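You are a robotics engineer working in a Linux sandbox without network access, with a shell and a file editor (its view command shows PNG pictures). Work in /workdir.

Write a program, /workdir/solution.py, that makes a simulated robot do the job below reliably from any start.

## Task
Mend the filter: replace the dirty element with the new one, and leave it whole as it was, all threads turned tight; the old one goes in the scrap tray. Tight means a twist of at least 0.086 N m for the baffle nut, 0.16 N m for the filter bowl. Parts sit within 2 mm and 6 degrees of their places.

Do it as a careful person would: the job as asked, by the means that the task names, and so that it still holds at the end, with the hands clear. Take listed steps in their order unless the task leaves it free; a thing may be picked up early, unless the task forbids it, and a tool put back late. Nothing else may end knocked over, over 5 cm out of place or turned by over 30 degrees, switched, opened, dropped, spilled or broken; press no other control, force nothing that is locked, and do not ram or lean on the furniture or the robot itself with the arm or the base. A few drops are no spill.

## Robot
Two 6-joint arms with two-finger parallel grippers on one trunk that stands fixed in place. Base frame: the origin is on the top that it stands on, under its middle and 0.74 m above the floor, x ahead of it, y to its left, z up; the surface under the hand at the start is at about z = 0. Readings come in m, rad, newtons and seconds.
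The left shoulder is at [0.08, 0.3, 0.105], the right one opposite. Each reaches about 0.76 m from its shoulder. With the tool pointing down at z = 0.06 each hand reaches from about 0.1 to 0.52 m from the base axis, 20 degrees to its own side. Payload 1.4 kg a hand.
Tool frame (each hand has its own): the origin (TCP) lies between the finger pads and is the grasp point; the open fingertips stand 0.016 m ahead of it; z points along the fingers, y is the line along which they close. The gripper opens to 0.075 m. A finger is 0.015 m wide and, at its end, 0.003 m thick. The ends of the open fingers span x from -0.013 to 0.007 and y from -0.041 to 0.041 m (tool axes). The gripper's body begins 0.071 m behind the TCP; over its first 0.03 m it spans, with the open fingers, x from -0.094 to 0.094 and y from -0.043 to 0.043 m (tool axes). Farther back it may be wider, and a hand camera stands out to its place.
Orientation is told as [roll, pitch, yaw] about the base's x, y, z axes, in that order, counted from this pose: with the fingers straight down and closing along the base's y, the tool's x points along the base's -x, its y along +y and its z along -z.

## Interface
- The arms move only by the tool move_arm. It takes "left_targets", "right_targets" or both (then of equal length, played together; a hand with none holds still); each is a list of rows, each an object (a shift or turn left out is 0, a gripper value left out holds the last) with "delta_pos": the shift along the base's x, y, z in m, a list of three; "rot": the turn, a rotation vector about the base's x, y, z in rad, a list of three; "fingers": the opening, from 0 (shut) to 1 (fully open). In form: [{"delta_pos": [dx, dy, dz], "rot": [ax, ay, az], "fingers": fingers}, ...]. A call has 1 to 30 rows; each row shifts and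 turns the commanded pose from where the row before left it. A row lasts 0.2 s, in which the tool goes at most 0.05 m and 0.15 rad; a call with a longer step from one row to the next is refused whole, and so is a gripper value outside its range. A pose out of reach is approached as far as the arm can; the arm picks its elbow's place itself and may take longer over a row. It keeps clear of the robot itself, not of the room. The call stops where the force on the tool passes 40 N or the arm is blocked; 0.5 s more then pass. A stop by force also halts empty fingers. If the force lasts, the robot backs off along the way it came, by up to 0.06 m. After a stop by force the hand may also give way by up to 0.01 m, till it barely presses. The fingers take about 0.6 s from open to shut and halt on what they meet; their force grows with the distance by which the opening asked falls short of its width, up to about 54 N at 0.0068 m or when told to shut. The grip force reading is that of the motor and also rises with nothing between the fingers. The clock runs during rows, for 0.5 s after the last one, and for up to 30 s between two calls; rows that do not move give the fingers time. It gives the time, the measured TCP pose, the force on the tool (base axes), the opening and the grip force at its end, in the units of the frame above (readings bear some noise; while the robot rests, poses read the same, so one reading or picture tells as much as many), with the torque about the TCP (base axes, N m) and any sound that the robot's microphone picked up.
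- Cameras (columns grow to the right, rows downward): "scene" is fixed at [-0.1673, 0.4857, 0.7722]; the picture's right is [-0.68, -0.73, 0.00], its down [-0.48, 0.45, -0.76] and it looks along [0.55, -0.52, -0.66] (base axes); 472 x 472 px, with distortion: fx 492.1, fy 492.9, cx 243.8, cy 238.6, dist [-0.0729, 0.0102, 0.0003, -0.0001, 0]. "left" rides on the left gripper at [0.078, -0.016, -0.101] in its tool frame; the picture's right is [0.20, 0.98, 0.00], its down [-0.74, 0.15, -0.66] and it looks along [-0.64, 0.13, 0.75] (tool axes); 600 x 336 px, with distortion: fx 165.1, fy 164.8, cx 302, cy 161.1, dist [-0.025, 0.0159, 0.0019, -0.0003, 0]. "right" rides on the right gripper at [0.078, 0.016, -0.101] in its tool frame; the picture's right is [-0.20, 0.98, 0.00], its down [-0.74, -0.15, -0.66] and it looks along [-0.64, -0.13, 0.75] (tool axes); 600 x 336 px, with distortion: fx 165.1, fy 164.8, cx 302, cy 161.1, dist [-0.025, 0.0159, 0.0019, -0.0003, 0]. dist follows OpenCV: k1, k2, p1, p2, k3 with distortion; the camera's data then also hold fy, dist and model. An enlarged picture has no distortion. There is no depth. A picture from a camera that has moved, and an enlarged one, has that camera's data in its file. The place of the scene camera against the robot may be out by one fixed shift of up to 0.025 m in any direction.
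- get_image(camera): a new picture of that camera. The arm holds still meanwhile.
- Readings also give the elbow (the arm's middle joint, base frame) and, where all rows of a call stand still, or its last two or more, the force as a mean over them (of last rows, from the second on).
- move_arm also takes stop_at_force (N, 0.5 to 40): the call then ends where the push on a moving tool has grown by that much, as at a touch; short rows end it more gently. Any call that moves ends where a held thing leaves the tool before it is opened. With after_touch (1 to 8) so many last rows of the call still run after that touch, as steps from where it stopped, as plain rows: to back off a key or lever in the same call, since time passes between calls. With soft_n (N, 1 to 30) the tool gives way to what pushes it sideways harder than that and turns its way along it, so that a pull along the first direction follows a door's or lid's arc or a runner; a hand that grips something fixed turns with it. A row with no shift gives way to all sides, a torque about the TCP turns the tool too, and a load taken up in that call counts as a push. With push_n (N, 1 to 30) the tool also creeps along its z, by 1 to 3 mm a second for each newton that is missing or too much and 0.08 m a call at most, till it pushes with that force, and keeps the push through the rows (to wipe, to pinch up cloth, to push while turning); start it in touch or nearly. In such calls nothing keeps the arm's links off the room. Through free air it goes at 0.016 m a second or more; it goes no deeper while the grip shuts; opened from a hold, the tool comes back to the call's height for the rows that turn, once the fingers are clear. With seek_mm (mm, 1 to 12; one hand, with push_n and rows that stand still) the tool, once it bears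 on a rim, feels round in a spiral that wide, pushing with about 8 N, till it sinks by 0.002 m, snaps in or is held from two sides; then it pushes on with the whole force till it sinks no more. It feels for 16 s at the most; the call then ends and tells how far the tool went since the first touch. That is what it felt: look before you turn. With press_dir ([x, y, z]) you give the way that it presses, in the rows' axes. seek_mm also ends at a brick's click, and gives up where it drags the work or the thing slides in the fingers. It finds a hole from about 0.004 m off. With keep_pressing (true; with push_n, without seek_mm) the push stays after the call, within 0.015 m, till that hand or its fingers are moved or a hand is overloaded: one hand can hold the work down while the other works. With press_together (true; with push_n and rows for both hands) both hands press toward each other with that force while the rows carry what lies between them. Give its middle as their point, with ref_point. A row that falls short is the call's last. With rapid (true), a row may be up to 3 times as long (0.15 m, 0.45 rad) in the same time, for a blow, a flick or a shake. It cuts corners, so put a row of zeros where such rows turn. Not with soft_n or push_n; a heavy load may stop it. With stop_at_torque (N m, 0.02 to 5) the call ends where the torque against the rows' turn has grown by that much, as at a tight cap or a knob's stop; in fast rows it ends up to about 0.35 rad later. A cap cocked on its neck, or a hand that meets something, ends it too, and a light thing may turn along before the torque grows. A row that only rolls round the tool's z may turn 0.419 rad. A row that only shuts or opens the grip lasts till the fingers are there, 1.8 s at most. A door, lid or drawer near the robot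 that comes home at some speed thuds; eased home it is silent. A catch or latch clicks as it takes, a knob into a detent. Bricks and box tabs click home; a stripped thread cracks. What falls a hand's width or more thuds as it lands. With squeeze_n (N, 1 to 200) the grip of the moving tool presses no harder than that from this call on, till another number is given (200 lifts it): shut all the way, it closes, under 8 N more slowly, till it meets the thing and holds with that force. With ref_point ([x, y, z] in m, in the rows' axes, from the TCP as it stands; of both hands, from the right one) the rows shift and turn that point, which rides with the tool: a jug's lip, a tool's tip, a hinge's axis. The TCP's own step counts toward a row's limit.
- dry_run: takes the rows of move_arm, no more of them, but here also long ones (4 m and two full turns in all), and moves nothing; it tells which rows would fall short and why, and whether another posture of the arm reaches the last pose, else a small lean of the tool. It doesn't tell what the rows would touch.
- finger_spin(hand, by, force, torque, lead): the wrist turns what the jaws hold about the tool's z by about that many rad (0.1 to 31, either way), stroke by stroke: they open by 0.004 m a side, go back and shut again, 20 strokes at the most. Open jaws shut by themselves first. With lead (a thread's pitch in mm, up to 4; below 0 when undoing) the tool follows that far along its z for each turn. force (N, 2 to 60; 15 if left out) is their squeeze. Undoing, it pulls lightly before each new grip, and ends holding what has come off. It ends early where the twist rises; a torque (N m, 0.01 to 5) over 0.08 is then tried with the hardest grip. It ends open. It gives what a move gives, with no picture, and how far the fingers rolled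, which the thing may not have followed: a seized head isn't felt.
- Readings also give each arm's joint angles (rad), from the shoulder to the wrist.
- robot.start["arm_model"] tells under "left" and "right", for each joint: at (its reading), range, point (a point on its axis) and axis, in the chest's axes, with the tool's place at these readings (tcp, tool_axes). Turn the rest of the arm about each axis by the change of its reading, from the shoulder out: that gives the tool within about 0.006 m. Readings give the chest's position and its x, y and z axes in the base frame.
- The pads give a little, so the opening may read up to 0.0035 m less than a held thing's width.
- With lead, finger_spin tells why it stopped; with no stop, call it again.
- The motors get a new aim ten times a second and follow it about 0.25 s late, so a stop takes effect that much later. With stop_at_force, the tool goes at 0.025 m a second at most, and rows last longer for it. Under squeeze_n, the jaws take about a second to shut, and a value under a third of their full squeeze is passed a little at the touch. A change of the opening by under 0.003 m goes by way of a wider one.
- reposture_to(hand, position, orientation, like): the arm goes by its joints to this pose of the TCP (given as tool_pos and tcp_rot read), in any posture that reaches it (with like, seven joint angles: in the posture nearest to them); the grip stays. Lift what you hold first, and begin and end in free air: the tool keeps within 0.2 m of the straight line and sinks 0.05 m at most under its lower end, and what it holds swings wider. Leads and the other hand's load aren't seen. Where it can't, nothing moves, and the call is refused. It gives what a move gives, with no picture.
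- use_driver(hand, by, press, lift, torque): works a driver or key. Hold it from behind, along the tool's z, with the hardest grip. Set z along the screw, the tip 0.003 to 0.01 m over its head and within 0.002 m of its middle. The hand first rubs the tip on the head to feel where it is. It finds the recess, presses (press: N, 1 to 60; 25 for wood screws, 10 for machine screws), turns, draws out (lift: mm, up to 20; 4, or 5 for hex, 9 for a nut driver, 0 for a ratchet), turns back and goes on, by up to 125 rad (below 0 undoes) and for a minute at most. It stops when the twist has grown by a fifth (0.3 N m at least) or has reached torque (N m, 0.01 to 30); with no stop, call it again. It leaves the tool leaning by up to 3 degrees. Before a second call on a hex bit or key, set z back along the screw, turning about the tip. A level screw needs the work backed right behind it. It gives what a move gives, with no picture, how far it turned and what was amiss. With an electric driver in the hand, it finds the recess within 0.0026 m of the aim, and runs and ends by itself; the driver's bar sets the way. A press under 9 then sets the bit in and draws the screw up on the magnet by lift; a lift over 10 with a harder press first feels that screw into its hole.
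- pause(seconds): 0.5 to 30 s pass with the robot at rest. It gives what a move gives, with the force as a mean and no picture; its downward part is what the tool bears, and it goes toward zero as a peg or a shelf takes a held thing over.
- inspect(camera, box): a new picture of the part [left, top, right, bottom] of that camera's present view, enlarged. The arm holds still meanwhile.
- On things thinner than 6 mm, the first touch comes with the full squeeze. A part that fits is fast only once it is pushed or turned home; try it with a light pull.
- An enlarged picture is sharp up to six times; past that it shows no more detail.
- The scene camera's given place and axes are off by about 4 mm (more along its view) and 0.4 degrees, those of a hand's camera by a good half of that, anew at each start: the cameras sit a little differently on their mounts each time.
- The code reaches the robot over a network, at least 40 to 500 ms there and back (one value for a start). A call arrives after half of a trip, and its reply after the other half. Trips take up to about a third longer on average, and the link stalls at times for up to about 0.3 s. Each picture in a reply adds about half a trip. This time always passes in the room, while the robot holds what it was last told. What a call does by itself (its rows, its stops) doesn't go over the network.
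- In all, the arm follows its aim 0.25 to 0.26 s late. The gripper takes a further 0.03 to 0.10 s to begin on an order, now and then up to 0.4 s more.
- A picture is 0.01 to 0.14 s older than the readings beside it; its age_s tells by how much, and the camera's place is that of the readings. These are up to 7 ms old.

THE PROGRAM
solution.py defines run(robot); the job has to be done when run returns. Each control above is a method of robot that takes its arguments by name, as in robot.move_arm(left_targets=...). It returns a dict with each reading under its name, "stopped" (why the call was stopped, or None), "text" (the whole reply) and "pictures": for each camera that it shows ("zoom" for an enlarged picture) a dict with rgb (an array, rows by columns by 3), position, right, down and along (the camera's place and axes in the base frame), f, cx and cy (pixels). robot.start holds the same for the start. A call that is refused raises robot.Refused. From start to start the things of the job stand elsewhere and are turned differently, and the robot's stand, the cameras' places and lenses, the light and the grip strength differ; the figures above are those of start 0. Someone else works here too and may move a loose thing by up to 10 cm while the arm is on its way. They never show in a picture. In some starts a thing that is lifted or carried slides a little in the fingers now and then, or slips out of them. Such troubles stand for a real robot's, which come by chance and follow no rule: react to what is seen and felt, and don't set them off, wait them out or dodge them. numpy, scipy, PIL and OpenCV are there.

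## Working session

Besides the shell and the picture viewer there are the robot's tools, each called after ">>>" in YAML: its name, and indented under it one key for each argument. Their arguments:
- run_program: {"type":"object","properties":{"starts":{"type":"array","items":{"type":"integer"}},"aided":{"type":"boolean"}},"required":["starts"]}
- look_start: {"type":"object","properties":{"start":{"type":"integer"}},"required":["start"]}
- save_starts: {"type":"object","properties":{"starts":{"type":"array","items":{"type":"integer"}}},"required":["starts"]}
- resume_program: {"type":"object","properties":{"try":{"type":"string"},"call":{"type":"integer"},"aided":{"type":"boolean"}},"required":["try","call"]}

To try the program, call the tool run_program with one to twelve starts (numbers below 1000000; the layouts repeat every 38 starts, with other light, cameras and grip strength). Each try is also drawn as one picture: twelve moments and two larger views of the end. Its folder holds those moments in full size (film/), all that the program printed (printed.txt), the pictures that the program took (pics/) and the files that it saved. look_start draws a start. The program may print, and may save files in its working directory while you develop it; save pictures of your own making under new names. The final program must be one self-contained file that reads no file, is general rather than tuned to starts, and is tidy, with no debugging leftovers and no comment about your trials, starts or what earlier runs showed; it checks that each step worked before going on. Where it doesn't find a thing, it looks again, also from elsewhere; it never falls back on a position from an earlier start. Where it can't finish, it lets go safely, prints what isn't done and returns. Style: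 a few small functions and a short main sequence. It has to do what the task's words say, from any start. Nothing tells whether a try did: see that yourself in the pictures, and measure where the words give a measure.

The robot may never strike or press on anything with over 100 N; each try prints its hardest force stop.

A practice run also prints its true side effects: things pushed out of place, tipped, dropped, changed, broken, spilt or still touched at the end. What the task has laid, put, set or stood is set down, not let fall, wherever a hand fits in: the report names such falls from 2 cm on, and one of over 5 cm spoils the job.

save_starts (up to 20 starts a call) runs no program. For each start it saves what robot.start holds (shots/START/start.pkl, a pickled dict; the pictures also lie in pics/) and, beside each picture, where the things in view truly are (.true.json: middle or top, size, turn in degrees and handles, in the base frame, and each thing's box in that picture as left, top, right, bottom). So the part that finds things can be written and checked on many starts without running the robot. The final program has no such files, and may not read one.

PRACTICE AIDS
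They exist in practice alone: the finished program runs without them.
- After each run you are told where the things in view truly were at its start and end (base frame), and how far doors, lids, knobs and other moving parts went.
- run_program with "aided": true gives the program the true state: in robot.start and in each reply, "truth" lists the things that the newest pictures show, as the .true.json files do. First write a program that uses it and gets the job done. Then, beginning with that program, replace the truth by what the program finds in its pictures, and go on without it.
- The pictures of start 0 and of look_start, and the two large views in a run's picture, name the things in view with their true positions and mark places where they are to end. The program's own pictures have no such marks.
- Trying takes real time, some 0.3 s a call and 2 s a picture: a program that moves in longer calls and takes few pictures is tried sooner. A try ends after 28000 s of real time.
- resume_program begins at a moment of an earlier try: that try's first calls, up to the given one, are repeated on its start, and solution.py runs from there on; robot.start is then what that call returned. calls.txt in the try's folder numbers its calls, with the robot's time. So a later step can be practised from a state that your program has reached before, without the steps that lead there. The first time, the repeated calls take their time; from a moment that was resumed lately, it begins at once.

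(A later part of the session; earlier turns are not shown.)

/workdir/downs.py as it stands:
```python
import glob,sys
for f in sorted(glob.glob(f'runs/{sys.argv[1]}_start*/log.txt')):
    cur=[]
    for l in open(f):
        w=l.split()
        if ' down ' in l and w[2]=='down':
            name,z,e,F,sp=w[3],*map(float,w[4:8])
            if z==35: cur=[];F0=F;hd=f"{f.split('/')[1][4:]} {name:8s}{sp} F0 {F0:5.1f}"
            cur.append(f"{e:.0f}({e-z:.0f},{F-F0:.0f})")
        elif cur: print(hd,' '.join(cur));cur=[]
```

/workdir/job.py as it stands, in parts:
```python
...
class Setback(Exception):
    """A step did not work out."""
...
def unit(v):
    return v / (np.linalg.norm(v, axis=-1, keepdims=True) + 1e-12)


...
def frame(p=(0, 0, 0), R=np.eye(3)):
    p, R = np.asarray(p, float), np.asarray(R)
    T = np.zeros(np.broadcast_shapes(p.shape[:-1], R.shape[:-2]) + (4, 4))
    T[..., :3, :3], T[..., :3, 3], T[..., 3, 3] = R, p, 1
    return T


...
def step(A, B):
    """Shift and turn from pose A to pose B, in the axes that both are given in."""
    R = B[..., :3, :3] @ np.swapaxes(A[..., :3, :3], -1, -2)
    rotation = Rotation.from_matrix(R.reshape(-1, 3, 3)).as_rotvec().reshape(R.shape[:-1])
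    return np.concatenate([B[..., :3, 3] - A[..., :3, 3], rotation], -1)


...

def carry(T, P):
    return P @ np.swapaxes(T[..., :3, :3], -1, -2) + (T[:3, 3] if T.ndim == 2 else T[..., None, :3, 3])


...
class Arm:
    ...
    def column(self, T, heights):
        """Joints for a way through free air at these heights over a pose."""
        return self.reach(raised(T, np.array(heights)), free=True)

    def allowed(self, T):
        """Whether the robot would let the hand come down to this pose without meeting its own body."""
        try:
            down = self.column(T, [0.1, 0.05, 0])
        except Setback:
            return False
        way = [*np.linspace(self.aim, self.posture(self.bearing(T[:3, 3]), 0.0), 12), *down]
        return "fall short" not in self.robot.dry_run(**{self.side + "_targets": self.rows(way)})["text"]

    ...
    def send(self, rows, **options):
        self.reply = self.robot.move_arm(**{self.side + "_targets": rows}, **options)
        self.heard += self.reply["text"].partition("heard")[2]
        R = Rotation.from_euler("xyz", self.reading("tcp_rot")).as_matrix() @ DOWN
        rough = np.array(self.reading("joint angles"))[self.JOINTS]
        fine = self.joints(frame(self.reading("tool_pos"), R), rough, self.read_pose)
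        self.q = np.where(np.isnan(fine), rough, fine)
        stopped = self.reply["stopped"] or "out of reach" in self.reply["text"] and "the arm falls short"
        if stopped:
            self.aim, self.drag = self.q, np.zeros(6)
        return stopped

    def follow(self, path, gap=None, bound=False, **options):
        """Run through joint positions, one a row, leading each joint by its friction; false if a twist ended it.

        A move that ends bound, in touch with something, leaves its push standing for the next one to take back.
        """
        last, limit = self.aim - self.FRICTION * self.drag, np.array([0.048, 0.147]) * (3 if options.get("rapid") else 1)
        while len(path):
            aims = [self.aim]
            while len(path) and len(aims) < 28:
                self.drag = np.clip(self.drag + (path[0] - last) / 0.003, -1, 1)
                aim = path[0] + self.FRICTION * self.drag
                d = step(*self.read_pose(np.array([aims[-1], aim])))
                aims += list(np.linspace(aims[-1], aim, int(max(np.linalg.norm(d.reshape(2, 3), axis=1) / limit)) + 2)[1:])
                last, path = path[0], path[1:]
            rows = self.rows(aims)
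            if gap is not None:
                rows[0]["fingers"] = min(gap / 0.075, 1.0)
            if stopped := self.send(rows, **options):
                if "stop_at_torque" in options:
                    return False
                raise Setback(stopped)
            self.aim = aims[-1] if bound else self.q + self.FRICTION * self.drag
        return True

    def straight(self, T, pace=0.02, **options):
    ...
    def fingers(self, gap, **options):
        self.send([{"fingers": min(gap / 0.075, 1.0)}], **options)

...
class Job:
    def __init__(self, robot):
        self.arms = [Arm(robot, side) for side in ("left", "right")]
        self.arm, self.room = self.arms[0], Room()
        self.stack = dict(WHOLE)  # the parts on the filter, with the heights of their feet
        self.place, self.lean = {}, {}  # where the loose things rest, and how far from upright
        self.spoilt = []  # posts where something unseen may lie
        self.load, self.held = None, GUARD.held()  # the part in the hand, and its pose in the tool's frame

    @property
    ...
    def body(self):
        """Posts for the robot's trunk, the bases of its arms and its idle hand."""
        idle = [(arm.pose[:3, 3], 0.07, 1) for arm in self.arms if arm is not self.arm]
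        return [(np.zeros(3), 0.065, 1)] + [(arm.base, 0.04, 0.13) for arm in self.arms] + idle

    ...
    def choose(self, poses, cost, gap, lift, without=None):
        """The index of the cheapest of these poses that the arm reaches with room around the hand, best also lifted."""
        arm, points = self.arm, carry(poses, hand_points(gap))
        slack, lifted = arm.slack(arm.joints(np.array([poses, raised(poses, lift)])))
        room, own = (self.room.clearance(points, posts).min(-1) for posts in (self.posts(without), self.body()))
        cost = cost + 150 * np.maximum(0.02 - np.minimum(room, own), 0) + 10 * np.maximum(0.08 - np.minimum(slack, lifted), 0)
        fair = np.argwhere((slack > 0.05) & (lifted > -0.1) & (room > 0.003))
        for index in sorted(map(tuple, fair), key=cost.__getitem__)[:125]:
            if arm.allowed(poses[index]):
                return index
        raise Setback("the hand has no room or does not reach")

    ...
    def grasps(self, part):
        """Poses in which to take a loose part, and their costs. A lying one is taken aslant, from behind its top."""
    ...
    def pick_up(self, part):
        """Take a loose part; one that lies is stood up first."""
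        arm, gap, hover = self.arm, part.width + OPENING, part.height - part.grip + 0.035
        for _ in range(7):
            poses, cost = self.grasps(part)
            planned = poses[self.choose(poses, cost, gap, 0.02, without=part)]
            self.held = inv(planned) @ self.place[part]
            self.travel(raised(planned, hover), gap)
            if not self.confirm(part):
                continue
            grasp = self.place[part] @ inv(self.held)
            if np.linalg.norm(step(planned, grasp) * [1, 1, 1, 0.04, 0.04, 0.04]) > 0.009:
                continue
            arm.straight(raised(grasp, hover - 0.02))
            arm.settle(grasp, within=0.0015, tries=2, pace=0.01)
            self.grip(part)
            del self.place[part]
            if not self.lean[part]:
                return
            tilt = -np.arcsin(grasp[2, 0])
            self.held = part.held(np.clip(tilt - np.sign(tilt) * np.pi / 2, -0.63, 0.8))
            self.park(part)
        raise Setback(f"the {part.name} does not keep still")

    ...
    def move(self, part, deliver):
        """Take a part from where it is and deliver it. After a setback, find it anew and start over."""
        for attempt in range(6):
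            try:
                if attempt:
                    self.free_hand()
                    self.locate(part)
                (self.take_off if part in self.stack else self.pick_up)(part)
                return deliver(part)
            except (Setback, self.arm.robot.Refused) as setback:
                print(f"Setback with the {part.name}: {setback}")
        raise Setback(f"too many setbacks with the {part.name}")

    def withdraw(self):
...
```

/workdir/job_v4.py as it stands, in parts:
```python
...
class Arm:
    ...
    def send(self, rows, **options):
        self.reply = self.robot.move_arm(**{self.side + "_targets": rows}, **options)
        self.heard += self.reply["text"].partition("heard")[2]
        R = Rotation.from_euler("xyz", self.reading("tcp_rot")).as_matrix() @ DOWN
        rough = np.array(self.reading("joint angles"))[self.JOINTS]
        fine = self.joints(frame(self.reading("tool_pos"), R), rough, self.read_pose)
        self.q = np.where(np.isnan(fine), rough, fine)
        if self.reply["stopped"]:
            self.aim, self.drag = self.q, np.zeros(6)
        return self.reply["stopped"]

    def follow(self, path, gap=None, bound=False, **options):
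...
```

```bash
cd /workdir && python3 ev.py 039 2>&1 | cut -c1-260; for s in 129 132; do grep -n "SHORT" -B2 -A2 runs/039_start$s/log.txt | cut -c1-760 | head -40; done; python3 downs.py 039 | grep element
```

```text
start123 DONE t 634 calls 378 sv 63 tw [0.28, 0.75] [0.55, 0.6, 0.51] (99,) | 
start124 DONE t 580 calls 380 sv 61 tw [0.26, 0.66] [0.55, 0.53, 0.61] (99,) | s7@330 slid -5
start125 DONE t 551 calls 362 sv 42 tw [0.42, 0.51] [0.48, 0.61, 0.65] (99,) | 
start126 DONE t 566 calls 412 sv 48 tw [0.29, 0.46] [0.58, 0.59, 0.66] (99,) | 
start127 DONE t 592 calls 406 sv 69 tw [0.35, 0.75] [0.41, 0.56, 0.63] (99,) | 
start128 DONE t 574 calls 385 sv 74 tw [0.26, 0.44] [0.47, 0.63, 0.69] (99,) | 
start129 DONE t 639 calls 454 sv 49 tw [0.27, 0.63] [0.58, 0.56, 0.15] (99,) | s5@227 moved new element 35 | s5@229 moved new element 38 | s5@230 moved new element 12 | s5@249 SHORT | s5@249 SB press_home the arm falls short  | s5@287 SHORT | s5@287 SB press_h
start130 DONE t 668 calls 370 sv 49 tw [0.28, 0.62] [0.62, 0.65, 0.66] (99,) | 
start131 DONE t 564 calls 383 sv 66 tw [0.33, 0.75] [0.43, 0.58, 0.63] (99,) | 
start132 DONE t 646 calls 443 sv 76 tw [0.27, 0.69] [0.45, 0.53, 0.02] (99,) | s6@272 moved baffle nut 49 | s6@274 moved baffle nut 16 | s6@279 SHORT | s6@279 SB pick_up the arm falls short  | s6@290 SHORT | s6@290 SB pick_up the arm falls short  | s6@301 SHOR
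start158 DONE t 632 calls 369 sv 52 tw [0.26, 0.69] [0.49, 0.56, 0.68] (99,) | 
start159 DONE t 683 calls 386 sv 59 tw [0.42, 0.57] [0.46, 0.54, 0.57] (99,) | s6@258 moved baffle nut 82
207-[244 332]   fit calibrate 0.69 d [-0.1, -0.8, -0.3] [-0.0, 0.1, -0.1]
208-[248 337] enters new element True tcp [261.6, -326.2, 104.6] roll -0.00 lean 30 gap 0.0238 F [1.6, 1.3, 1.6] Mz -0.05 foot-axis [-0.8, -0.1, 82.3] 
209:[249 339]   SHORT move_arm  right_moment: [-0.01, 0.06, -0.04] right_finger_gap: 0.0238 right_finger_force: 8.3 right_joint angles: [-0.122, -0.567, 0.0, 2.452, 0.747, 1.557, -0.058] right_elbow: [-0.061, -0.285, 0.3279] right hand out of reach, approached as far as the arm can: row 7 (row 7: the arm would meet the robot's body; short by 0.005 m and 0.0 rad) right joints allow a turn about the tool's z of: [2.269, -2.094] chest position: [0.0, 0.0001, 0.1049] chest axes: [[1.0, 0.0, 0.0], [0.0, 1.0, 0.0], [0.0, 0.0, 1.0]] [[0.003, -0.25, 0.0, 1.763, 1.442, 1.562, 0.003], [-0.122, -0.567, 0.0, 2.452, 0.747, 1.557, -0.058]]
210-[249 339] SETBACK in press_home the arm falls short tcp [262.0, -326.6, 76.3] roll -0.00 lean 29 gap 0.0238 F [0.3, -0.4, 1.9] Mz -0.04 foot-axis [-0.5, -0.4, 54.0]
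211-[252 340]   pull 0.75
--
248-[282 368]   fit calibrate 0.68 d [-0.4, 0.3, -0.9] [0.0, 0.0, 0.1]
249-[286 372] enters new element True tcp [263.2, -326.1, 104.6] roll 0.00 lean 30 gap 0.0234 F [1.4, -0.4, 2.3] Mz -0.01 foot-axis [1.0, -0.0, 83.1] 
250:[287 374]   SHORT move_arm right_moment: [0.07, 0.15, -0.01] right_finger_gap: 0.0234 right_finger_force: 10.5 right_joint angles: [-0.113, -0.572, 0.0, 2.463, 0.735, 1.56, -0.059] right_elbow: [-0.0621, -0.2861, 0.3271] right hand out of reach, approached as far as the arm can: row 7 (row 7: the arm would meet the robot's body; short by 0.004 m and 0.0 rad) right joints allow a turn about the tool's z of: [2.269, -2.094] chest position: [0.0, 0.0001, 0.1049] chest axes: [[1.0, 0.0, 0.0], [0.0, 1.0, 0.0], [0.0, 0.0, 1.0]] [[0.003, -0.25, 0.0, 1.763, 1.442, 1.562, 0.005], [-0.113, -0.572, 0.0, 2.463, 0.735, 1.56, -0.059]]
251-[287 374] SETBACK in press_home the arm falls short tcp [263.0, -326.1, 75.7] roll 0.00 lean 30 gap 0.0234 F [-2.4, -0.3, 4.6] Mz -0.01 foot-axis [0.6, -0.1, 54.1]
252-[290 375]   pull 0.75
242-[278 362]   fit measure 0.99 d [-0.7, -0.4, -0.9] [0.1, 0.0, -0.0]
243-[278 362] measure baffle nut True  est [175.3, 291.4, 7.9] lean 0.0 true ([0.169, 0.291, 0.009], -152.0, 0, 278)
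244:[279 363]   SHORT move_arm 531, 1.124, 1.569, 0.777] left_elbow: [-0.039, 0.2799, 0.34] left hand out of reach, approached as far as the arm can: row 1 (row 1: the arm would meet the robot's body; short by 0.011 m and 0.017 rad) right_tool_pos: [0.2614, -0.3003, 0.1935] right_tcp_rot: [0.005, -0.188, 0.008] right_wrist_force: [-0.2, 0.0, -0.6] right_moment: [0.01, -0.01, 0.0] right_finger_gap: 0.0749 right_finger_force: 0.0 right_joint angles: [-0.005, -0.234, 0.0, 1.738, 1.447, 1.564, -0.014] right_elbow: [0.019, -0.3001 [[-0.201, -0.475, 0.0, 2.531, 1.124, 1.569, 0.777], [-0.005, -0.234, 0.0, 1.738, 1.447, 1.564, -0.014]]
245-[279 363] SETBACK in pick_up the arm falls short tcp [174.7, 290.2, 42.2] roll 1.79 lean 0 gap 0.0452 F [1.7, -0.7, 1.3] Mz 0.01
246-[279 363] free_hand  tcp [174.7, 290.2, 42.2] roll 1.79 lean 0 gap 0.0452 F [1.7, -0.7, 1.3] Mz 0.01 
--
260-[289 377]   fit measure 0.99 d [-0.9, -2.2, 0.7] [0.1, 0.0, -0.0]
261-[289 377] measure baffle nut True  est [175.0, 291.3, 8.4] lean 0.0 true ([0.169, 0.291, 0.009], -152.0, 0, 289)
262:[290 378]   SHORT move_arm , 1.127, 1.569, 0.773] left_elbow: [-0.0379, 0.2782, 0.3399] left hand out of reach, approached as far as the arm can: row 1 (row 1: the arm would meet the robot's body; short by 0.011 m and 0.017 rad) right_tool_pos: [0.2614, -0.3003, 0.1935] right_tcp_rot: [0.005, -0.188, 0.008] right_wrist_force: [0.3, 0.5, 0.0] right_moment: [-0.04, -0.01, -0.02] right_finger_gap: 0.0749 right_finger_force: 0.1 right_joint angles: [-0.005, -0.234, 0.0, 1.738, 1.447, 1.564, -0.014] right_elbow: [0.019, -0.300 [[-0.22, -0.473, 0.0, 2.525, 1.127, 1.569, 0.773], [-0.005, -0.234, 0.0, 1.738, 1.447, 1.564, -0.014]]
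263-[290 378] SETBACK in pick_up the arm falls short tcp [175.3, 292.9, 43.7] roll 1.81 lean 0 gap 0.0452 F [0.2, 2.9, 1.6] Mz -0.03
264-[290 378] free_hand  tcp [175.3, 292.9, 43.7] roll 1.81 lean 0 gap 0.0452 F [0.2, 2.9, 1.6] Mz -0.03 
--
278-[300 392]   fit measure 0.99 d [-0.3, -1.7, 0.6] [0.1, 0.1, -0.0]
279-[300 392] measure baffle nut True  est [175.2, 291.1, 8.8] lean 0.0 true ([0.169, 0.291, 0.009], -152.0, 0, 300)
280:[301 394]   SHORT move_arm , 1.103, 1.573, 0.785] left_elbow: [-0.0371, 0.2801, 0.3401] left hand out of reach, approached as far as the arm can: row 2 (row 2: the arm would meet the robot's body; short by 0.008 m and 0.0 rad) right_tool_pos: [0.2614, -0.3002, 0.1935] right_tcp_rot: [0.005, -0.188, 0.008] right_wrist_force: [-0.2, 0.1, 0.4] right_moment: [-0.02, 0.03, -0.01] right_finger_gap: 0.0749 right_finger_force: 0.0 right_joint angles: [-0.005, -0.234, 0.0, 1.738, 1.447, 1.564, -0.014] right_elbow: [0.019, -0.3001, [[-0.202, -0.469, 0.0, 2.541, 1.103, 1.573, 0.785], [-0.005, -0.234, 0.0, 1.738, 1.447, 1.564, -0.014]]
281-[301 394] SETBACK in pick_up the arm falls short tcp [176.1, 291.1, 38.9] roll 1.80 lean 0 gap 0.0452 F [-0.7, 1.4, 0.9] Mz 0.01
282-[301 394] free_hand  tcp [176.1, 291.1, 38.9] roll 1.80 lean 0 gap 0.0452 F [-0.7, 1.4, 0.9] Mz 0.01 
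283-[301 394]   pull 0.75
284:[302 394]   SHORT move_arm , 1.107, 1.573, 0.787] left_elbow: [-0.0371, 0.2801, 0.3401] left hand out of reach, approached as far as the arm can: row 1 (row 1: the arm would meet the robot's body; short by 0.031 m and 0.017 rad) right_tool_pos: [0.2614, -0.3002, 0.1935] right_tcp_rot: [0.005, -0.188, 0.008] right_wrist_force: [0.1, -0.1, -0.6] right_moment: [0.0, 0.0, 0.02] right_finger_gap: 0.0749 right_finger_force: 0.0 right_joint angles: [-0.005, -0.234, 0.0, 1.738, 1.447, 1.564, -0.014] right_elbow: [0.019, -0.3001,  [[-0.201, -0.469, 0.0, 2.541, 1.107, 1.573, 0.787], [-0.005, -0.234, 0.0, 1.738, 1.447, 1.564, -0.014]]
285-[302 394] SETBACK in travel the arm falls short tcp [175.3, 290.5, 39.0] roll 1.80 lean 0 gap 0.0452 F [-2.2, 2.0, -0.9] Mz -0.05
286-[302 394] free_hand  tcp [175.3, 290.5, 39.0] roll 1.80 lean 0 gap 0.0452 F [-2.2, 2.0, -0.9] Mz -0.05 
--
300-[312 409]   fit measure 0.99 d [-0.3, -1.1, 1.2] [0.1, 0.1, -0.0]
301-[312 409] measure baffle nut True  est [175.1, 291.5, 9.0] lean 0.0 true ([0.169, 0.291, 0.009], -152.0, 0, 312)
302:[313 410]   SHORT move_arm 53, 1.091, 1.574, 0.775] left_elbow: [-0.038, 0.279, 0.3401] left hand out of reach, approached as far as the arm can: row 1 (row 1: the arm would meet the robot's body; short by 0.004 m and 0.0 rad) right_tool_pos: [0.2615, -0.3001, 0.1936] right_tcp_rot: [0.005, -0.188, 0.008] right_wrist_force: [0.0, -0.1, 0.4] right_moment: [-0.02, 0.01, -0.01] right_finger_gap: 0.0749 right_finger_force: 0.1 right_joint angles: [-0.005, -0.234, 0.0, 1.738, 1.447, 1.564, -0.014] right_elbow: [0.019, -0.3001, [[-0.208, -0.473, 0.0, 2.553, 1.091, 1.574, 0.775], [-0.005, -0.234, 0.0, 1.738, 1.447, 1.564, -0.014]]
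303-[313 410] SETBACK in pick_up the arm falls short tcp [175.5, 292.4, 36.5] roll 1.80 lean 0 gap 0.0452 F [1.2, 3.0, 1.1] Mz 0.02
304-[313 410] free_hand  tcp [175.5, 292.4, 36.5] roll 1.80 lean 0 gap 0.0452 F [1.2, 3.0, 1.1] Mz 0.02 
start123 element 0.18 F0   1.7 36(1,0) 28(-1,1) 21(-1,0) 16(-0,0) 12(0,-0) 7(-1,0) 3(-1,1) -1(-1,1) -1(3,5) -1(7,10)
start124 element 0.44 F0   1.8 39(4,0) 32(3,0) 26(4,-0) 20(4,0) 16(4,1) 12(4,0) 8(4,-0) 4(4,-0) -1(3,-0) -2(6,2) -3(9,4) -3(13,7)
start125 element 0.19 F0   1.4 36(1,0) 28(-1,1) 21(-1,0) 15(-1,-1) 12(-0,2) 7(-1,0) 3(-1,0) 0(0,3) -0(4,6) -0(8,9)
start126 element 0.2 F0   1.2 34(-2,0) 30(1,1) 23(1,0) 17(1,1) 13(1,-0) 10(2,0) 5(1,1) 1(1,0) -0(4,4) -0(8,9)
start127 element 0.44 F0   1.0 32(-3,0) 30(1,-1) 24(2,1) 17(1,1) 14(2,-0) 11(3,0) 7(3,-0) 5(5,2) 4(8,5) 4(12,7)
start128 element 0.38 F0  -1.4 35(-0,0) 30(1,2) 22(0,4) 16(0,4) 12(0,3) 8(0,4) 4(0,2) -0(-0,4) -0(4,6) -1(7,8)
start129 element 0.26 F0   1.7 34(-1,0) 30(1,-1) 24(2,-0) 17(1,-0) 12(0,1) 9(1,-0) 5(1,1) 2(2,0) -1(3,1) -1(7,5)
start129 element 0.25 F0   2.1 35(-0,0) 28(-1,1) 21(-1,1) 15(-1,0) 12(-0,-0) 6(-2,0) 2(-2,0) 0(0,1) -0(4,5) -0(8,7)
start129 element 0.25 F0   1.3 34(-1,0) 28(-0,2) 21(-1,0) 16(-0,1) 11(-1,-0) 7(-1,1) 3(-1,1) 0(0,1) 0(4,6) -0(8,6)
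start130 element 0.29 F0   2.5 35(0,0) 28(-1,-1) 21(-1,2) 15(-1,-0) 11(-1,0) 6(-2,-1) 2(-2,-0) -1(-1,2) -1(3,4) -1(7,7)
start131 element 0.42 F0  -1.8 33(-2,0) 30(1,3) 23(1,3) 18(2,4) 14(2,3) 10(2,3) 6(2,5) 2(2,3) -1(3,6) -1(7,8) -1(11,9)
start132 element 0.38 F0  -2.1 33(-2,0) 31(2,4) 24(2,4) 18(2,4) 14(2,4) 10(2,6) 6(2,4) 2(2,4) -1(3,6) -1(7,9) -1(11,11)
start158 element 0.47 F0   0.7 38(3,0) 30(1,-3) 27(5,2) 21(5,2) 17(5,2) 13(5,2) 9(5,1) 5(5,1) 1(5,2) -1(7,3) -1(11,6) -2(14,8)
start159 element 0.48 F0   3.4 35(-0,0) 29(-0,-2) 22(-0,-3) 17(1,-3) 13(1,-1) 7(-1,-3) 5(1,-2) 0(0,-4) -2(2,0) -2(6,2) -2(10,3)
```

```bash
cd /workdir && grep -v " fit \| down " runs/039_start129/log.txt | sed -n '/STEP 5/,/STEP 6/p' | cut -c1-200; grep -v " fit \| down " runs/039_start132/log.txt | sed -n '/STEP 6/,/STEP 7/p' | cut -c1-200 | sed -n '1,14p;55,80p'
```

```text
[224 308] === STEP 5 put on the new element
[225 308]   pull 1.0
[226 314] travel  tcp [269.1, -238.4, 63.7] roll -0.03 lean 17 gap 0.0492 F [0.8, 0.3, 2.1] Mz -0.04 
[227 314] measure new element False  est [271.4, -239.3, 14.6] lean 0.0 true ([0.243, -0.22, 0.014], 93.0, 0, 227)
[229 314] measure new element False  est [271.4, -239.3, 14.6] lean 0.0 true ([0.209, -0.202, 0.014], 91.0, 0, 229)
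[230 314] measure new element False  est [271.4, -239.3, 14.6] lean 0.0 true ([0.199, -0.196, 0.014], 90.0, 0, 230)
[231 314] measure new element False  est [271.4, -239.3, 14.6] lean 0.0 true ([0.199, -0.196, 0.014], 90.0, 0, 231)
[232 321] travel  tcp [290.1, -285.1, 199.1] roll 1.73 lean 11 gap 0.0492 F [0.1, 0.6, 0.7] Mz -0.04 
[234 321] measure new element True  est [195.6, -197.9, 15.5] lean 0.0 true ([0.199, -0.196, 0.014], 90.0, 0, 234)
[234 321] search   
[236 324] travel  tcp [193.3, -199.3, 65.5] roll 1.38 lean 29 gap 0.0492 F [1.4, 2.2, 3.1] Mz -0.08 
[237 324] measure new element True  est [196.4, -197.4, 13.9] lean 0.0 true ([0.199, -0.196, 0.014], 90.0, 0, 237)
[240 328] grip new element  tcp [195.3, -199.7, 22.3] roll 1.38 lean 28 gap 0.0238 F [0.5, -0.9, 1.8] Mz -0.03 foot-axis [-69.0, 128.8, -0.7] 
[240 328] pick_up new element  tcp [195.3, -199.7, 22.3] roll 1.38 lean 28 gap 0.0238 F [0.5, -0.9, 1.8] Mz -0.03 foot-axis [-69.0, 128.8, -0.7] 
[242 332] travel  tcp [263.4, -325.4, 124.0] roll -0.00 lean 29 gap 0.0238 F [3.3, 2.1, 3.5] Mz 0.05 foot-axis [0.5, 0.9, 101.0] 
[243 332] see_load   est [265.7, -326.0, 115.7] lean 0.0 true ([0.268, -0.323, 0.116], 11.0, 1, 243) held [8.8, -0.2, 20.6] [-28.0, -0.3]
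[248 337] enters new element True tcp [261.6, -326.2, 104.6] roll -0.00 lean 30 gap 0.0238 F [1.6, 1.3, 1.6] Mz -0.05 foot-axis [-0.8, -0.1, 82.3] 
[249 339]   SHORT move_arm  right_moment: [-0.01, 0.06, -0.04] right_finger_gap: 0.0238 right_finger_force: 8.3 right_joint angles: [-0.122, -0.567, 0.0, 2.452, 0.747, 1.557, -0.058] right_elbow: [-0.
[249 339] SETBACK in press_home the arm falls short tcp [262.0, -326.6, 76.3] roll -0.00 lean 29 gap 0.0238 F [0.3, -0.4, 1.9] Mz -0.04 foot-axis [-0.5, -0.4, 54.0]
[252 340]   pull 0.75
[253 343] travel  tcp [295.0, -218.8, 64.7] roll 0.62 lean 28 gap 0.0236 F [0.2, 0.6, 3.1] Mz -0.03 foot-axis [32.1, 108.7, 42.4] 
[263 351]   touch new element -0.3 Fz 8.8
[266 353] let_go  tcp [307.2, -217.1, 63.3] roll 0.61 lean 33 gap 0.0496 F [-1.5, -0.7, -3.2] Mz -0.01 
[267 353] measure new element True  est [316.3, -216.6, 14.0] lean 0.0 true ([0.32, -0.216, 0.014], 45.0, 0, 267)
[267 353] set_down  tcp [307.2, -217.1, 63.3] roll 0.61 lean 33 gap 0.0496 F [-1.5, -0.7, -3.2] Mz -0.01 
[267 353] free_hand  tcp [307.2, -217.1, 63.3] roll 0.61 lean 33 gap 0.0496 F [-1.5, -0.7, -3.2] Mz -0.01 
[267 353]   pull 1.0
[268 357] travel  tcp [264.4, -327.8, 169.2] roll -0.00 lean 17 gap 0.0496 F [5.0, 1.4, 4.8] Mz -0.02 
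[270 357] height_on_filter new element   est None lean 0.0 true ([0.32, -0.216, 0.014], 45.0, 0, 270) z None
[272 357] measure new element True  est [317.0, -217.7, 15.1] lean 0.0 true ([0.32, -0.216, 0.014], 45.0, 0, 272)
[272 357] search   
[273 357]   pull 1.0
[274 360] travel  tcp [315.8, -214.6, 65.2] roll 0.44 lean 29 gap 0.0496 F [2.1, 0.7, 2.7] Mz -0.02 
[275 360] measure new element True  est [316.3, -217.3, 13.4] lean 0.0 true ([0.32, -0.216, 0.014], 45.0, 0, 275)
[278 365] grip new element  tcp [313.4, -217.6, 21.4] roll 0.44 lean 29 gap 0.0234 F [-0.8, -0.8, 0.6] Mz -0.01 foot-axis [50.3, 109.8, -1.6] 
[278 365] pick_up new element  tcp [313.4, -217.6, 21.4] roll 0.44 lean 29 gap 0.0234 F [-0.8, -0.8, 0.6] Mz -0.01 foot-axis [50.3, 109.8, -1.6] 
[279 365]   pull 0.75
[280 368] travel  tcp [262.9, -326.4, 125.3] roll 0.01 lean 29 gap 0.0234 F [1.8, -0.8, 4.2] Mz 0.06 foot-axis [0.1, -0.1, 102.3] 
[281 368] see_load   est [265.4, -327.0, 117.7] lean 0.0 true ([0.268, -0.325, 0.119], 21.0, 1, 281) held [8.4, -0.2, 20.0] [-28.5, -0.1]
[286 372] enters new element True tcp [263.2, -326.1, 104.6] roll 0.00 lean 30 gap 0.0234 F [1.4, -0.4, 2.3] Mz -0.01 foot-axis [1.0, -0.0, 83.1] 
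[287 374]   SHORT move_arm right_moment: [0.07, 0.15, -0.01] right_finger_gap: 0.0234 right_finger_force: 10.5 right_joint angles: [-0.113, -0.572, 0.0, 2.463, 0.735, 1.56, -0.059] right_elbow: [-0.06
[287 374] SETBACK in press_home the arm falls short tcp [263.0, -326.1, 75.7] roll 0.00 lean 30 gap 0.0234 F [-2.4, -0.3, 4.6] Mz -0.01 foot-axis [0.6, -0.1, 54.1]
[290 375]   pull 0.75
[291 378] travel  tcp [299.4, -220.1, 63.1] roll 0.61 lean 30 gap 0.0234 F [0.4, -0.3, 2.9] Mz -0.02 foot-axis [36.8, 107.8, 41.5] 
[301 386]   touch new element -0.2 Fz 7.4
[304 389] let_go  tcp [302.4, -220.1, 64.4] roll 0.61 lean 32 gap 0.0494 F [2.5, 0.7, -0.9] Mz -0.03 
[305 389] measure new element True  est [306.2, -219.2, 14.3] lean 0.0 true ([0.309, -0.217, 0.014], 55.0, 0, 305)
[305 389] set_down  tcp [302.4, -220.1, 64.4] roll 0.61 lean 32 gap 0.0494 F [2.5, 0.7, -0.9] Mz -0.03 
[305 389] free_hand  tcp [302.4, -220.1, 64.4] roll 0.61 lean 32 gap 0.0494 F [2.5, 0.7, -0.9] Mz -0.03 
[305 389]   pull 1.0
[306 392] travel  tcp [265.0, -328.5, 171.9] roll -0.00 lean 17 gap 0.0494 F [1.8, 2.0, 0.7] Mz -0.02 
[308 392] height_on_filter new element   est None lean 0.0 true ([0.309, -0.217, 0.014], 55.0, 0, 308) z None
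[310 392] measure new element True  est [306.2, -219.6, 15.4] lean 0.0 true ([0.309, -0.217, 0.014], 55.0, 0, 310)
[310 392] search   
[311 392]   pull 0.75
[312 396] travel  tcp [302.0, -219.9, 60.9] roll 0.29 lean 17 gap 0.0494 F [3.9, 1.7, 2.7] Mz -0.04 
[313 396] measure new element True  est [305.4, -219.9, 14.7] lean 0.0 true ([0.309, -0.217, 0.014], 55.0, 0, 313)
[316 400] grip new element  tcp [303.3, -219.3, 21.9] roll 0.30 lean 17 gap 0.0234 F [1.2, 0.2, 1.6] Mz -0.03 foot-axis [40.3, 107.8, -1.1] 
[316 400] pick_up new element  tcp [303.3, -219.3, 21.9] roll 0.30 lean 17 gap 0.0234 F [1.2, 0.2, 1.6] Mz -0.03 foot-axis [40.3, 107.8, -1.1] 
[317 400]   pull 0.75
[318 403] travel  tcp [264.7, -325.6, 123.2] roll 0.00 lean 18 gap 0.0234 F [4.2, 1.6, 3.4] Mz -0.09 foot-axis [2.0, 0.9, 100.3] 
[319 403] see_load   est [268.3, -326.2, 115.1] lean 0.0 true ([0.27, -0.324, 0.116], 39.0, 1, 319) held [3.5, -0.2, 22.1] [-18.3, 0.0]
[323 407] enters new element True tcp [261.3, -325.9, 104.1] roll -0.00 lean 19 gap 0.0234 F [2.7, -0.4, 2.2] Mz 0.0 foot-axis [0.1, 0.1, 82.0] 
[324 409] press_home new element  tcp [262.2, -326.9, 75.1] roll -0.00 lean 19 gap 0.0234 F [-0.7, 1.1, 8.3] Mz -0.06 foot-axis [1.1, -0.8, 53.1] 
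[324 409]   touch new element 53.1 Fz 8.3
[327 412] let_go  tcp [264.7, -328.2, 114.8] roll -0.01 lean 19 gap 0.0492 F [0.0, 0.7, -1.8] Mz -0.03 
[329 412] height_on_filter new element   est None lean 0.0 true ([0.268, -0.325, 0.068], 38.0, 0, 329) z 0.05503981873799247
[329 412] === STEP 6 screw the baffle nut tight
[269 353] === STEP 6 screw the baffle nut tight
[270 353]   pull 0.75
[271 357] travel  tcp [239.3, 281.9, 52.8] roll 0.72 lean 0 gap 0.0452 F [-0.9, -0.8, 1.6] Mz 0.03 
[272 357] measure baffle nut False  est [239.8, 282.2, 7.6] lean 0.0 true ([0.185, 0.289, 0.009], -152.0, 0, 272)
[274 357] measure baffle nut False  est [239.8, 282.2, 7.6] lean 0.0 true ([0.169, 0.291, 0.009], -152.0, 0, 274)
[275 357] measure baffle nut True  est [176.1, 291.8, 8.8] lean 0.0 true ([0.169, 0.291, 0.009], -152.0, 0, 275)
[275 357] search   
[277 362] travel  tcp [176.0, 289.8, 51.5] roll 1.79 lean 0 gap 0.0452 F [1.9, 1.0, 2.4] Mz -0.03 
[278 362] measure baffle nut True  est [175.3, 291.4, 7.9] lean 0.0 true ([0.169, 0.291, 0.009], -152.0, 0, 278)
[279 363]   SHORT move_arm 531, 1.124, 1.569, 0.777] left_elbow: [-0.039, 0.2799, 0.34] left hand out of reach, approached as far as the arm can: row 1 (row 1: the arm would meet the robot's body; sho
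[279 363] SETBACK in pick_up the arm falls short tcp [174.7, 290.2, 42.2] roll 1.79 lean 0 gap 0.0452 F [1.7, -0.7, 1.3] Mz 0.01
[279 363] free_hand  tcp [174.7, 290.2, 42.2] roll 1.79 lean 0 gap 0.0452 F [1.7, -0.7, 1.3] Mz 0.01 
[279 363]   pull 0.75
[280 369] travel  tcp [275.5, 74.4, 168.0] roll -0.00 lean 17 gap 0.0452 F [-3.2, 4.1, -4.4] Mz 0.06 
[316 415] height_on_filter baffle nut   est None lean 0.0 true ([0.169, 0.291, 0.009], -152.0, 0, 316) z None
[317 415]   pull 1.0
[318 421] travel  tcp [292.2, 238.7, 205.9] roll 2.15 lean 12 gap 0.0452 F [3.4, -1.5, 2.7] Mz -0.05 
[320 421] measure baffle nut True  est [175.2, 292.9, 8.0] lean 0.0 true ([0.169, 0.291, 0.009], -152.0, 0, 320)
[320 421] search   
[322 424] travel  tcp [178.3, 292.8, 52.1] roll 1.80 lean 0 gap 0.0452 F [0.2, -1.4, 2.2] Mz 0.05 
[323 424] measure baffle nut True  est [175.2, 291.6, 8.8] lean 0.0 true ([0.169, 0.291, 0.009], -152.0, 0, 323)
[326 428] grip baffle nut  tcp [174.8, 291.4, 23.0] roll 1.80 lean 0 gap 0.0191 F [0.4, 2.8, 3.1] Mz -0.1 foot-axis [-100.5, 219.2, -1.0] 
[326 428] pick_up baffle nut  tcp [174.8, 291.4, 23.0] roll 1.80 lean 0 gap 0.0191 F [0.4, 2.8, 3.1] Mz -0.1 foot-axis [-100.5, 219.2, -1.0] 
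[327 428]   pull 0.5
[328 431] travel  tcp [272.6, 70.4, 126.6] roll 1.89 lean 0 gap 0.0191 F [0.0, 0.5, 2.2] Mz -0.02 foot-axis [-2.4, -2.0, 102.6] 
[329 431] see_load   est [272.4, 70.4, 113.3] lean 0.0 true ([0.267, 0.072, 0.114], -147.0, 1, 329) held [-0.0, 0.3, 22.3] [0.2, 0.0]
[335 439] stroke True tcp [274.6, 72.1, 111.7] roll -1.89 lean 1 gap 0.0191 F [2.8, -3.9, 1.6] Mz 0.06 foot-axis [-0.6, -0.1, 89.3] 
[337 441] comes_off False tcp [274.9, 71.9, 111.5] roll -1.89 lean 2 gap 0.0191 F [3.4, -4.2, 3.7] Mz -0.03 foot-axis [-0.7, -0.0, 89.2] 
[337 441] enters baffle nut True tcp [274.9, 71.9, 111.5] roll -1.89 lean 2 gap 0.0191 F [3.4, -4.2, 3.7] Mz -0.03 foot-axis [-0.7, -0.0, 89.2] 
[339 446] stroke True tcp [276.9, 72.8, 115.3] roll 1.90 lean 1 gap 0.0452 F [2.5, -1.5, 1.5] Mz -0.07 
[341 448] grip baffle nut  tcp [275.4, 71.8, 112.3] roll 1.90 lean 1 gap 0.0188 F [4.0, -3.0, 1.8] Mz -0.05 foot-axis [0.0, 0.0, 88.7] 
[342 454] stroke True tcp [274.9, 72.3, 111.8] roll -1.89 lean 1 gap 0.0188 F [2.4, -3.1, 1.4] Mz 0.04 foot-axis [-0.2, -0.3, 88.2] 
[344 458] stroke True tcp [275.3, 73.5, 111.8] roll 1.91 lean 0 gap 0.0449 F [1.5, -1.5, -0.5] Mz -0.09 
[345 460] grip baffle nut  tcp [275.8, 72.9, 111.1] roll 1.91 lean 0 gap 0.0188 F [2.0, -0.6, 0.3] Mz -0.04 foot-axis [0.0, -0.0, 88.0] 
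[346 466] stroke True tcp [273.9, 71.8, 110.4] roll -1.90 lean 1 gap 0.0188 F [2.1, -2.8, 1.9] Mz 0.1 foot-axis [-0.1, -0.1, 87.3] 
[348 470] stroke True tcp [274.4, 72.2, 110.5] roll 1.89 lean 0 gap 0.0449 F [3.2, -2.4, 1.3] Mz -0.03 
[349 472] grip baffle nut  tcp [275.1, 71.4, 110.6] roll 1.90 lean 0 gap 0.0188 F [0.1, 0.4, -0.1] Mz -0.03 foot-axis [-0.0, -0.0, 87.2] 
[350 478] stroke True tcp [275.9, 72.6, 110.3] roll -1.89 lean 1 gap 0.0188 F [3.5, -2.1, 2.1] Mz 0.09 foot-axis [0.3, 0.1, 87.0] 
[352 482] stroke True tcp [275.8, 72.2, 110.6] roll 1.90 lean 0 gap 0.0449 F [3.5, -2.0, 1.8] Mz -0.05 
[353 484] grip baffle nut  tcp [275.2, 71.7, 110.8] roll 1.90 lean 0 gap 0.0188 F [4.2, -3.0, 0.8] Mz 0.04 foot-axis [0.0, -0.0, 86.5] 
```

```bash
cd /workdir && python3 - <<'E'
s=open('job.py').read()
def rep(a,b):
    global s
    assert s.count(a)==1,a
    s=s.replace(a,b)
rep('''        stopped = self.reply["stopped"] or "out of reach" in self.reply["text"] and "the arm falls short"
        if stopped:
            self.aim, self.drag = self.q, np.zeros(6)
        return stopped
''','''        if self.reply["stopped"]:
            self.aim, self.drag = self.q, np.zeros(6)
        return self.reply["stopped"]
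''')
rep('''            self.aim = aims[-1] if bound else self.q + self.FRICTION * self.drag
        return True
''','''            short = "out of reach" in self.reply["text"]
            self.aim = aims[-1] if bound and not short else self.q + self.FRICTION * self.drag
            if short and abs(self.q - aims[-1]).max() > 0.08:
                raise Setback("the arm falls short")
        return True
''')
rep('''    def allowed(self, T):
        """Whether the robot would let the hand come down to this pose without meeting its own body."""
        try:
            down = self.column(T, [0.1, 0.05, 0])
''','''    def allowed(self, T, spare):
        """Whether the robot would let the hand come down to this pose, and a little past, without meeting its own body."""
        past = frame(-spare * (Z + unit((T[:3, 3] - self.base) * [1, 1, 0]))) @ T
        try:
            down = [*self.column(T, [0.1, 0.05, 0]), *self.column(past, [0.03, 0])]
''')
rep('''        for index in sorted(map(tuple, fair), key=cost.__getitem__)[:125]:
            if arm.allowed(poses[index]):
''','''        for spare, index in product((0.012, 0), sorted(map(tuple, fair), key=cost.__getitem__)[:125]):
            if arm.allowed(poses[index], spare):
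''')
rep('''def carry(T, P):''','''def apart(A, B):
    """How far poses differ, counting turns by what they move at the fingers."""
    return np.linalg.norm(step(A, B) * [1, 1, 1, 0.04, 0.04, 0.04], axis=-1)


def carry(T, P):''')
rep('''            if np.linalg.norm(step(planned, grasp) * [1, 1, 1, 0.04, 0.04, 0.04]) > 0.009:''','''            if apart(planned, grasp) > 0.009:''')
rep('''            poses, cost = self.grasps(part)
            planned =''','''            poses, cost = self.grasps(part)
            cost = cost + 2 * sum(apart(T, poses) < 0.035 for T in self.balked)
            planned =''')
rep('''        self.spoilt = []  # posts where something unseen may lie
''','''        self.spoilt = []  # posts where something unseen may lie
        self.balked = []  # poses of the hand at which setbacks came
''')
rep('''                print(f"Setback with the {part.name}: {setback}")
''','''                print(f"Setback with the {part.name}: {setback}")
                self.balked.append(self.arm.pose)
''')
open('job.py','w').write(s)
E
grep -n "STEP" runs/039_start132/log.txt runs/039_start129/log.txt | cut -c1-100
cat > solution.py <<'E'
import sys,os; sys.path.insert(0,'/workdir'); import wrap
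wrap.J.Job.balked=[]
def run(robot):
    s=int(os.getcwd().split('start')[-1]);i={132:6,129:5}[s]
    wrap.go(robot,first=i,last=i+1,ck=f'/workdir/runs/039_start{s}/ck_{i}.pkl')
E
```

```text
runs/039_start132/log.txt:1:[0 0] === STEP 0 find the filter, the new element and the scrap tray
runs/039_start132/log.txt:65:[76 77] === STEP 1 take off the bowl guard
runs/039_start132/log.txt:90:[101 105] === STEP 2 unscrew the filter bowl
runs/039_start132/log.txt:124:[143 172] === STEP 3 unscrew the baffle nut
runs/039_start132/log.txt:185:[226 312] === STEP 4 put the dirty element in the scrap tray
runs/039_start132/log.txt:210:[250 336] === STEP 5 put on the new element
runs/039_start132/log.txt:227:[269 353] === STEP 6 screw the baffle nut tight
runs/039_start132/log.txt:364:[382 553] === STEP 7 screw the filter bowl tight
runs/039_start132/log.txt:394:[422 618] === STEP 8 put on the bowl guard
runs/039_start129/log.txt:1:[0 0] === STEP 0 find the filter, the new element and the scrap tray
runs/039_start129/log.txt:36:[49 52] === STEP 1 take off the bowl guard
runs/039_start129/log.txt:59:[73 77] === STEP 2 unscrew the filter bowl
runs/039_start129/log.txt:94:[116 141] === STEP 3 unscrew the baffle nut
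runs/039_start129/log.txt:155:[201 283] === STEP 4 put the dirty element in the scrap tray
runs/039_start129/log.txt:180:[224 308] === STEP 5 put on the new element
runs/039_start129/log.txt:297:[329 412] === STEP 6 screw the baffle nut tight
runs/039_start129/log.txt:346:[394 547] === STEP 7 screw the filter bowl tight
runs/039_start129/log.txt:376:[434 613] === STEP 8 put on the bowl guard
```

>>> resume_program:
  try: "runs/039_start132"
  call: 269
  aided: true

```text
start 132: the program ran to its end; ended at 492 s after 71 calls; force stops 0; side effects: none; picture: runs/040_start132/film.png
truly, at the start (base frame, m): new element middle [0.176, 0.067, 0.014], turned -140.0 degrees; baffle nut middle [0.268, 0.075, 0.091], turned -90.0 degrees; filter bowl middle [0.268, 0.075, 0.086], turned -90.0 degrees; bowl guard middle [0.268, 0.075, 0.074], turned -90.0 degrees; dirty element middle [0.268, 0.075, 0.068], turned -90.0 degrees; scrap tray top [0.176, -0.055, 0.004], turned 68.0 degrees; green lens middle [0.228, 0.445, 0.029], turned 90.0 degrees; buzzer middle [0.318, 0.51, 0.014], turned 90.0 degrees; air filter leaflet middle [0.448, -0.002, 0.133], turned -85.0 degrees; red lens middle [0.198, 0.53, 0.029], turned 90.0 degrees; scrap tray middle [0.176, -0.055, 0.015], turned -112.0 degrees; signal tower leaflet middle [0.537, 0.635, 0.133], turned -90.0 degrees
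truly, at the end (base frame, m): new element middle [0.268, 0.075, 0.068], turned -116.0 degrees; baffle nut middle [0.268, 0.075, 0.091], turned -124.0 degrees; filter bowl middle [0.216, 0.183, 0.042], turned -18.0 degrees; bowl guard middle [0.416, 0.3, 0.03], turned -44.0 degrees; dirty element middle [0.178, -0.058, 0.018], turned -99.0 degrees; scrap tray top [0.176, -0.055, 0.004], turned 68.0 degrees; air filter leaflet middle [0.448, -0.002, 0.133], turned -85.0 degrees; scrap tray middle [0.176, -0.055, 0.015], turned -112.0 degrees; green lens middle [0.228, 0.445, 0.029], turned 90.0 degrees
DONE t 492 calls 340
```

>>> resume_program:
  try: "runs/039_start129"
  call: 224
  aided: true

```text
start 129: the program ran to its end; ended at 340 s after 30 calls; force stops 0; side effects: none; picture: runs/041_start129/film.png
truly, at the start (base frame, m): new element middle [0.274, -0.237, 0.014], turned 94.0 degrees; baffle nut middle [0.268, -0.325, 0.091], turned -90.0 degrees; filter bowl middle [0.268, -0.325, 0.086], turned -90.0 degrees; bowl guard middle [0.268, -0.325, 0.074], turned -90.0 degrees; dirty element middle [0.268, -0.325, 0.068], turned -90.0 degrees; scrap tray top [0.237, -0.492, 0.004], turned -40.0 degrees; signal tower leaflet middle [0.537, 0.235, 0.133], turned -90.0 degrees; air filter leaflet middle [0.467, -0.213, 0.133], turned -95.0 degrees; buzzer middle [0.318, 0.11, 0.014], turned 90.0 degrees; scrap tray middle [0.237, -0.492, 0.015], turned 140.0 degrees; red lens middle [0.198, 0.13, 0.029], turned 90.0 degrees; green lens middle [0.228, 0.045, 0.029], turned 90.0 degrees
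truly, at the end (base frame, m): new element middle [0.269, -0.325, 0.068], turned 9.0 degrees; baffle nut middle [0.384, -0.499, 0.009], turned 149.0 degrees; filter bowl middle [0.245, -0.138, 0.042], turned -1.0 degrees; bowl guard middle [0.227, -0.639, 0.03], turned -147.0 degrees; dirty element middle [0.237, -0.492, 0.018], turned 152.0 degrees; scrap tray top [0.237, -0.492, 0.004], turned -40.0 degrees; scrap tray middle [0.237, -0.492, 0.015], turned 140.0 degrees; air filter leaflet middle [0.467, -0.213, 0.133], turned -95.0 degrees; buzzer middle [0.318, 0.11, 0.014], turned 90.0 degrees; green lens middle [0.228, 0.045, 0.029], turned 90.0 degrees; signal tower leaflet middle [0.537, 0.235, 0.133], turned -90.0 degrees
DONE t 340 calls 254
```

```bash
cd /workdir && grep -v " fit \| down " runs/040_start132/log.txt | cut -c1-200 | head -24; grep -v " fit \| down " runs/041_start129/log.txt | cut -c1-200 | tail -12; head -30 runs/040_start132/calls.txt | tail -22; sed -n 270,292p runs/040_start132/calls.txt
```

```text
[269 354] === STEP 6 screw the baffle nut tight
[271 354]   pull 1.0
[272 358] travel  tcp [238.1, 282.4, 50.5] roll 0.87 lean 0 gap 0.0452 F [0.7, -0.1, 2.5] Mz -0.04 
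[273 358] measure baffle nut False  est [239.8, 282.2, 7.6] lean 0.0 true ([0.186, 0.288, 0.009], -152.0, 0, 273)
[275 358] measure baffle nut True  est [179.8, 291.4, 8.5] lean 0.0 true ([0.169, 0.291, 0.009], -153.0, 0, 275)
[275 358] search   
[279 362] travel  tcp [180.5, 290.1, 53.3] roll 1.64 lean 0 gap 0.0452 F [0.9, 1.5, 3.1] Mz -0.08 
[280 362] measure baffle nut True  est [175.9, 291.1, 8.2] lean 0.0 true ([0.169, 0.291, 0.009], -153.0, 0, 280)
[283 366] grip baffle nut  tcp [176.8, 291.4, 22.3] roll 1.66 lean 0 gap 0.0191 F [2.0, -0.5, 1.0] Mz 0.0 foot-axis [-98.5, 219.2, -1.7] 
[283 366] pick_up baffle nut  tcp [176.8, 291.4, 22.3] roll 1.66 lean 0 gap 0.0191 F [2.0, -0.5, 1.0] Mz 0.0 foot-axis [-98.5, 219.2, -1.7] 
[284 366]   pull 0.5
[285 369] travel  tcp [274.7, 71.3, 125.1] roll 1.90 lean 0 gap 0.0191 F [-0.8, 0.7, 0.8] Mz -0.01 foot-axis [-0.6, -1.1, 101.1] 
[286 369] see_load   est [274.0, 70.4, 110.8] lean 0.0 true ([0.269, 0.073, 0.111], -141.0, 0, 286) held [1.1, 0.3, 23.3] [0.1, -0.0]
[292 377] stroke True tcp [275.2, 72.4, 112.5] roll -1.89 lean 1 gap 0.0191 F [0.7, -2.7, 2.0] Mz 0.09 foot-axis [0.6, 0.5, 89.1] 
[294 378] comes_off False tcp [276.1, 73.1, 112.3] roll -1.88 lean 2 gap 0.0191 F [0.3, -2.2, 3.4] Mz -0.02 foot-axis [1.0, 1.4, 88.9] 
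[294 378] enters baffle nut True tcp [276.1, 73.1, 112.3] roll -1.88 lean 2 gap 0.0191 F [0.3, -2.2, 3.4] Mz -0.02 foot-axis [1.0, 1.4, 88.9] 
[296 383] stroke True tcp [277.3, 73.3, 113.8] roll 1.89 lean 1 gap 0.0449 F [2.4, -1.9, 0.6] Mz -0.06 
[298 385] grip baffle nut  tcp [275.3, 72.2, 113.7] roll 1.90 lean 0 gap 0.0191 F [5.0, -3.7, 1.5] Mz -0.05 foot-axis [0.0, 0.0, 88.7] 
[299 391] stroke True tcp [275.2, 72.5, 113.5] roll -1.89 lean 1 gap 0.0191 F [2.8, -3.3, 2.3] Mz 0.03 foot-axis [-0.1, 0.5, 88.6] 
[301 396] stroke True tcp [275.5, 71.0, 111.2] roll 1.90 lean 0 gap 0.0449 F [2.7, -2.6, 1.1] Mz -0.02 
[302 398] grip baffle nut  tcp [274.8, 71.3, 111.1] roll 1.91 lean 0 gap 0.0188 F [3.1, -1.6, 1.6] Mz -0.02 foot-axis [0.0, -0.0, 88.0] 
[303 404] stroke True tcp [276.7, 73.5, 110.6] roll -1.90 lean 0 gap 0.0188 F [-0.3, -0.4, 0.8] Mz 0.09 foot-axis [0.3, 1.2, 87.5] 
[305 408] stroke True tcp [274.7, 73.7, 110.8] roll 1.90 lean 0 gap 0.0449 F [2.6, -3.4, 1.2] Mz -0.03 
[307 410] grip baffle nut  tcp [274.9, 71.6, 111.7] roll 1.90 lean 0 gap 0.0188 F [-3.7, 4.1, -0.2] Mz -0.01 foot-axis [0.0, 0.0, 87.2] 
[232 319] measure new element True  est [194.9, -198.4, 15.5] lean 0.0 true ([0.199, -0.196, 0.014], 95.0, 0, 232)
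[234 321] travel  tcp [195.3, -201.1, 65.9] roll 1.37 lean 29 gap 0.0492 F [1.3, 2.0, 3.3] Mz -0.03 
[235 321] measure new element True  est [196.3, -197.3, 13.9] lean 0.0 true ([0.199, -0.196, 0.014], 95.0, 0, 235)
[239 326] grip new element  tcp [196.3, -199.1, 22.7] roll 1.37 lean 29 gap 0.0234 F [1.3, 0.2, 1.9] Mz -0.02 foot-axis [-67.9, 129.6, -0.3] 
[239 326] pick_up new element  tcp [196.3, -199.1, 22.7] roll 1.37 lean 29 gap 0.0234 F [1.3, 0.2, 1.9] Mz -0.02 foot-axis [-67.9, 129.6, -0.3] 
[242 331] travel  tcp [265.4, -326.7, 124.4] roll -0.15 lean 29 gap 0.0234 F [-0.2, 0.6, 2.0] Mz 0.08 foot-axis [2.3, -0.7, 101.4] 
[243 331] see_load   est [266.9, -327.5, 115.9] lean 0.0 true ([0.27, -0.324, 0.117], 9.0, 0, 243) held [9.6, -0.3, 20.4] [-28.3, -0.2]
[248 335] enters new element True tcp [263.0, -325.8, 107.4] roll -0.14 lean 30 gap 0.0234 F [1.1, -0.1, 1.0] Mz 0.0 foot-axis [-0.1, 0.0, 85.0] 
[249 337] press_home new element  tcp [263.6, -325.3, 76.3] roll -0.14 lean 30 gap 0.0234 F [0.0, 0.3, 5.2] Mz 0.0 foot-axis [0.5, 0.5, 53.8] 
[249 337]   touch new element 53.8 Fz 5.2
[252 340] let_go  tcp [263.5, -323.4, 117.6] roll -0.12 lean 31 gap 0.0492 F [-2.9, -0.4, -3.9] Mz 0.01 
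[254 340] height_on_filter new element   est None lean 0.0 true ([0.269, -0.325, 0.068], 9.0, 0, 254) z 0.05450764656684124
9 10.8 s get_image
10 10.9 s inspect
11 14.6 s move_arm
12 14.6 s get_image
13 14.8 s inspect
14 18.5 s move_arm
15 18.5 s get_image
16 18.6 s inspect
17 19.4 s inspect
18 20.8 s move_arm
19 20.9 s inspect
20 23.2 s move_arm
21 23.3 s inspect
22 26.6 s move_arm
23 26.6 s inspect
24 30.3 s move_arm
25 30.4 s inspect
26 33.9 s move_arm
27 34.0 s inspect
28 35.5 s move_arm
29 35.5 s get_image
30 35.6 s inspect
270 353.8 s dry_run
271 353.9 s dry_run
272 357.9 s move_arm
273 357.9 s inspect
274 358.1 s get_image
275 358.2 s inspect
276 358.8 s dry_run
277 358.9 s dry_run
278 359.0 s dry_run
279 361.8 s move_arm
280 361.8 s inspect
281 363.0 s move_arm
282 363.7 s move_arm
283 365.5 s move_arm
284 365.6 s dry_run
285 369.0 s move_arm
286 369.1 s inspect
287 369.2 s inspect
288 370.1 s move_arm
289 370.8 s move_arm
290 371.6 s move_arm
291 373.2 s move_arm
292 376.8 s move_arm
```

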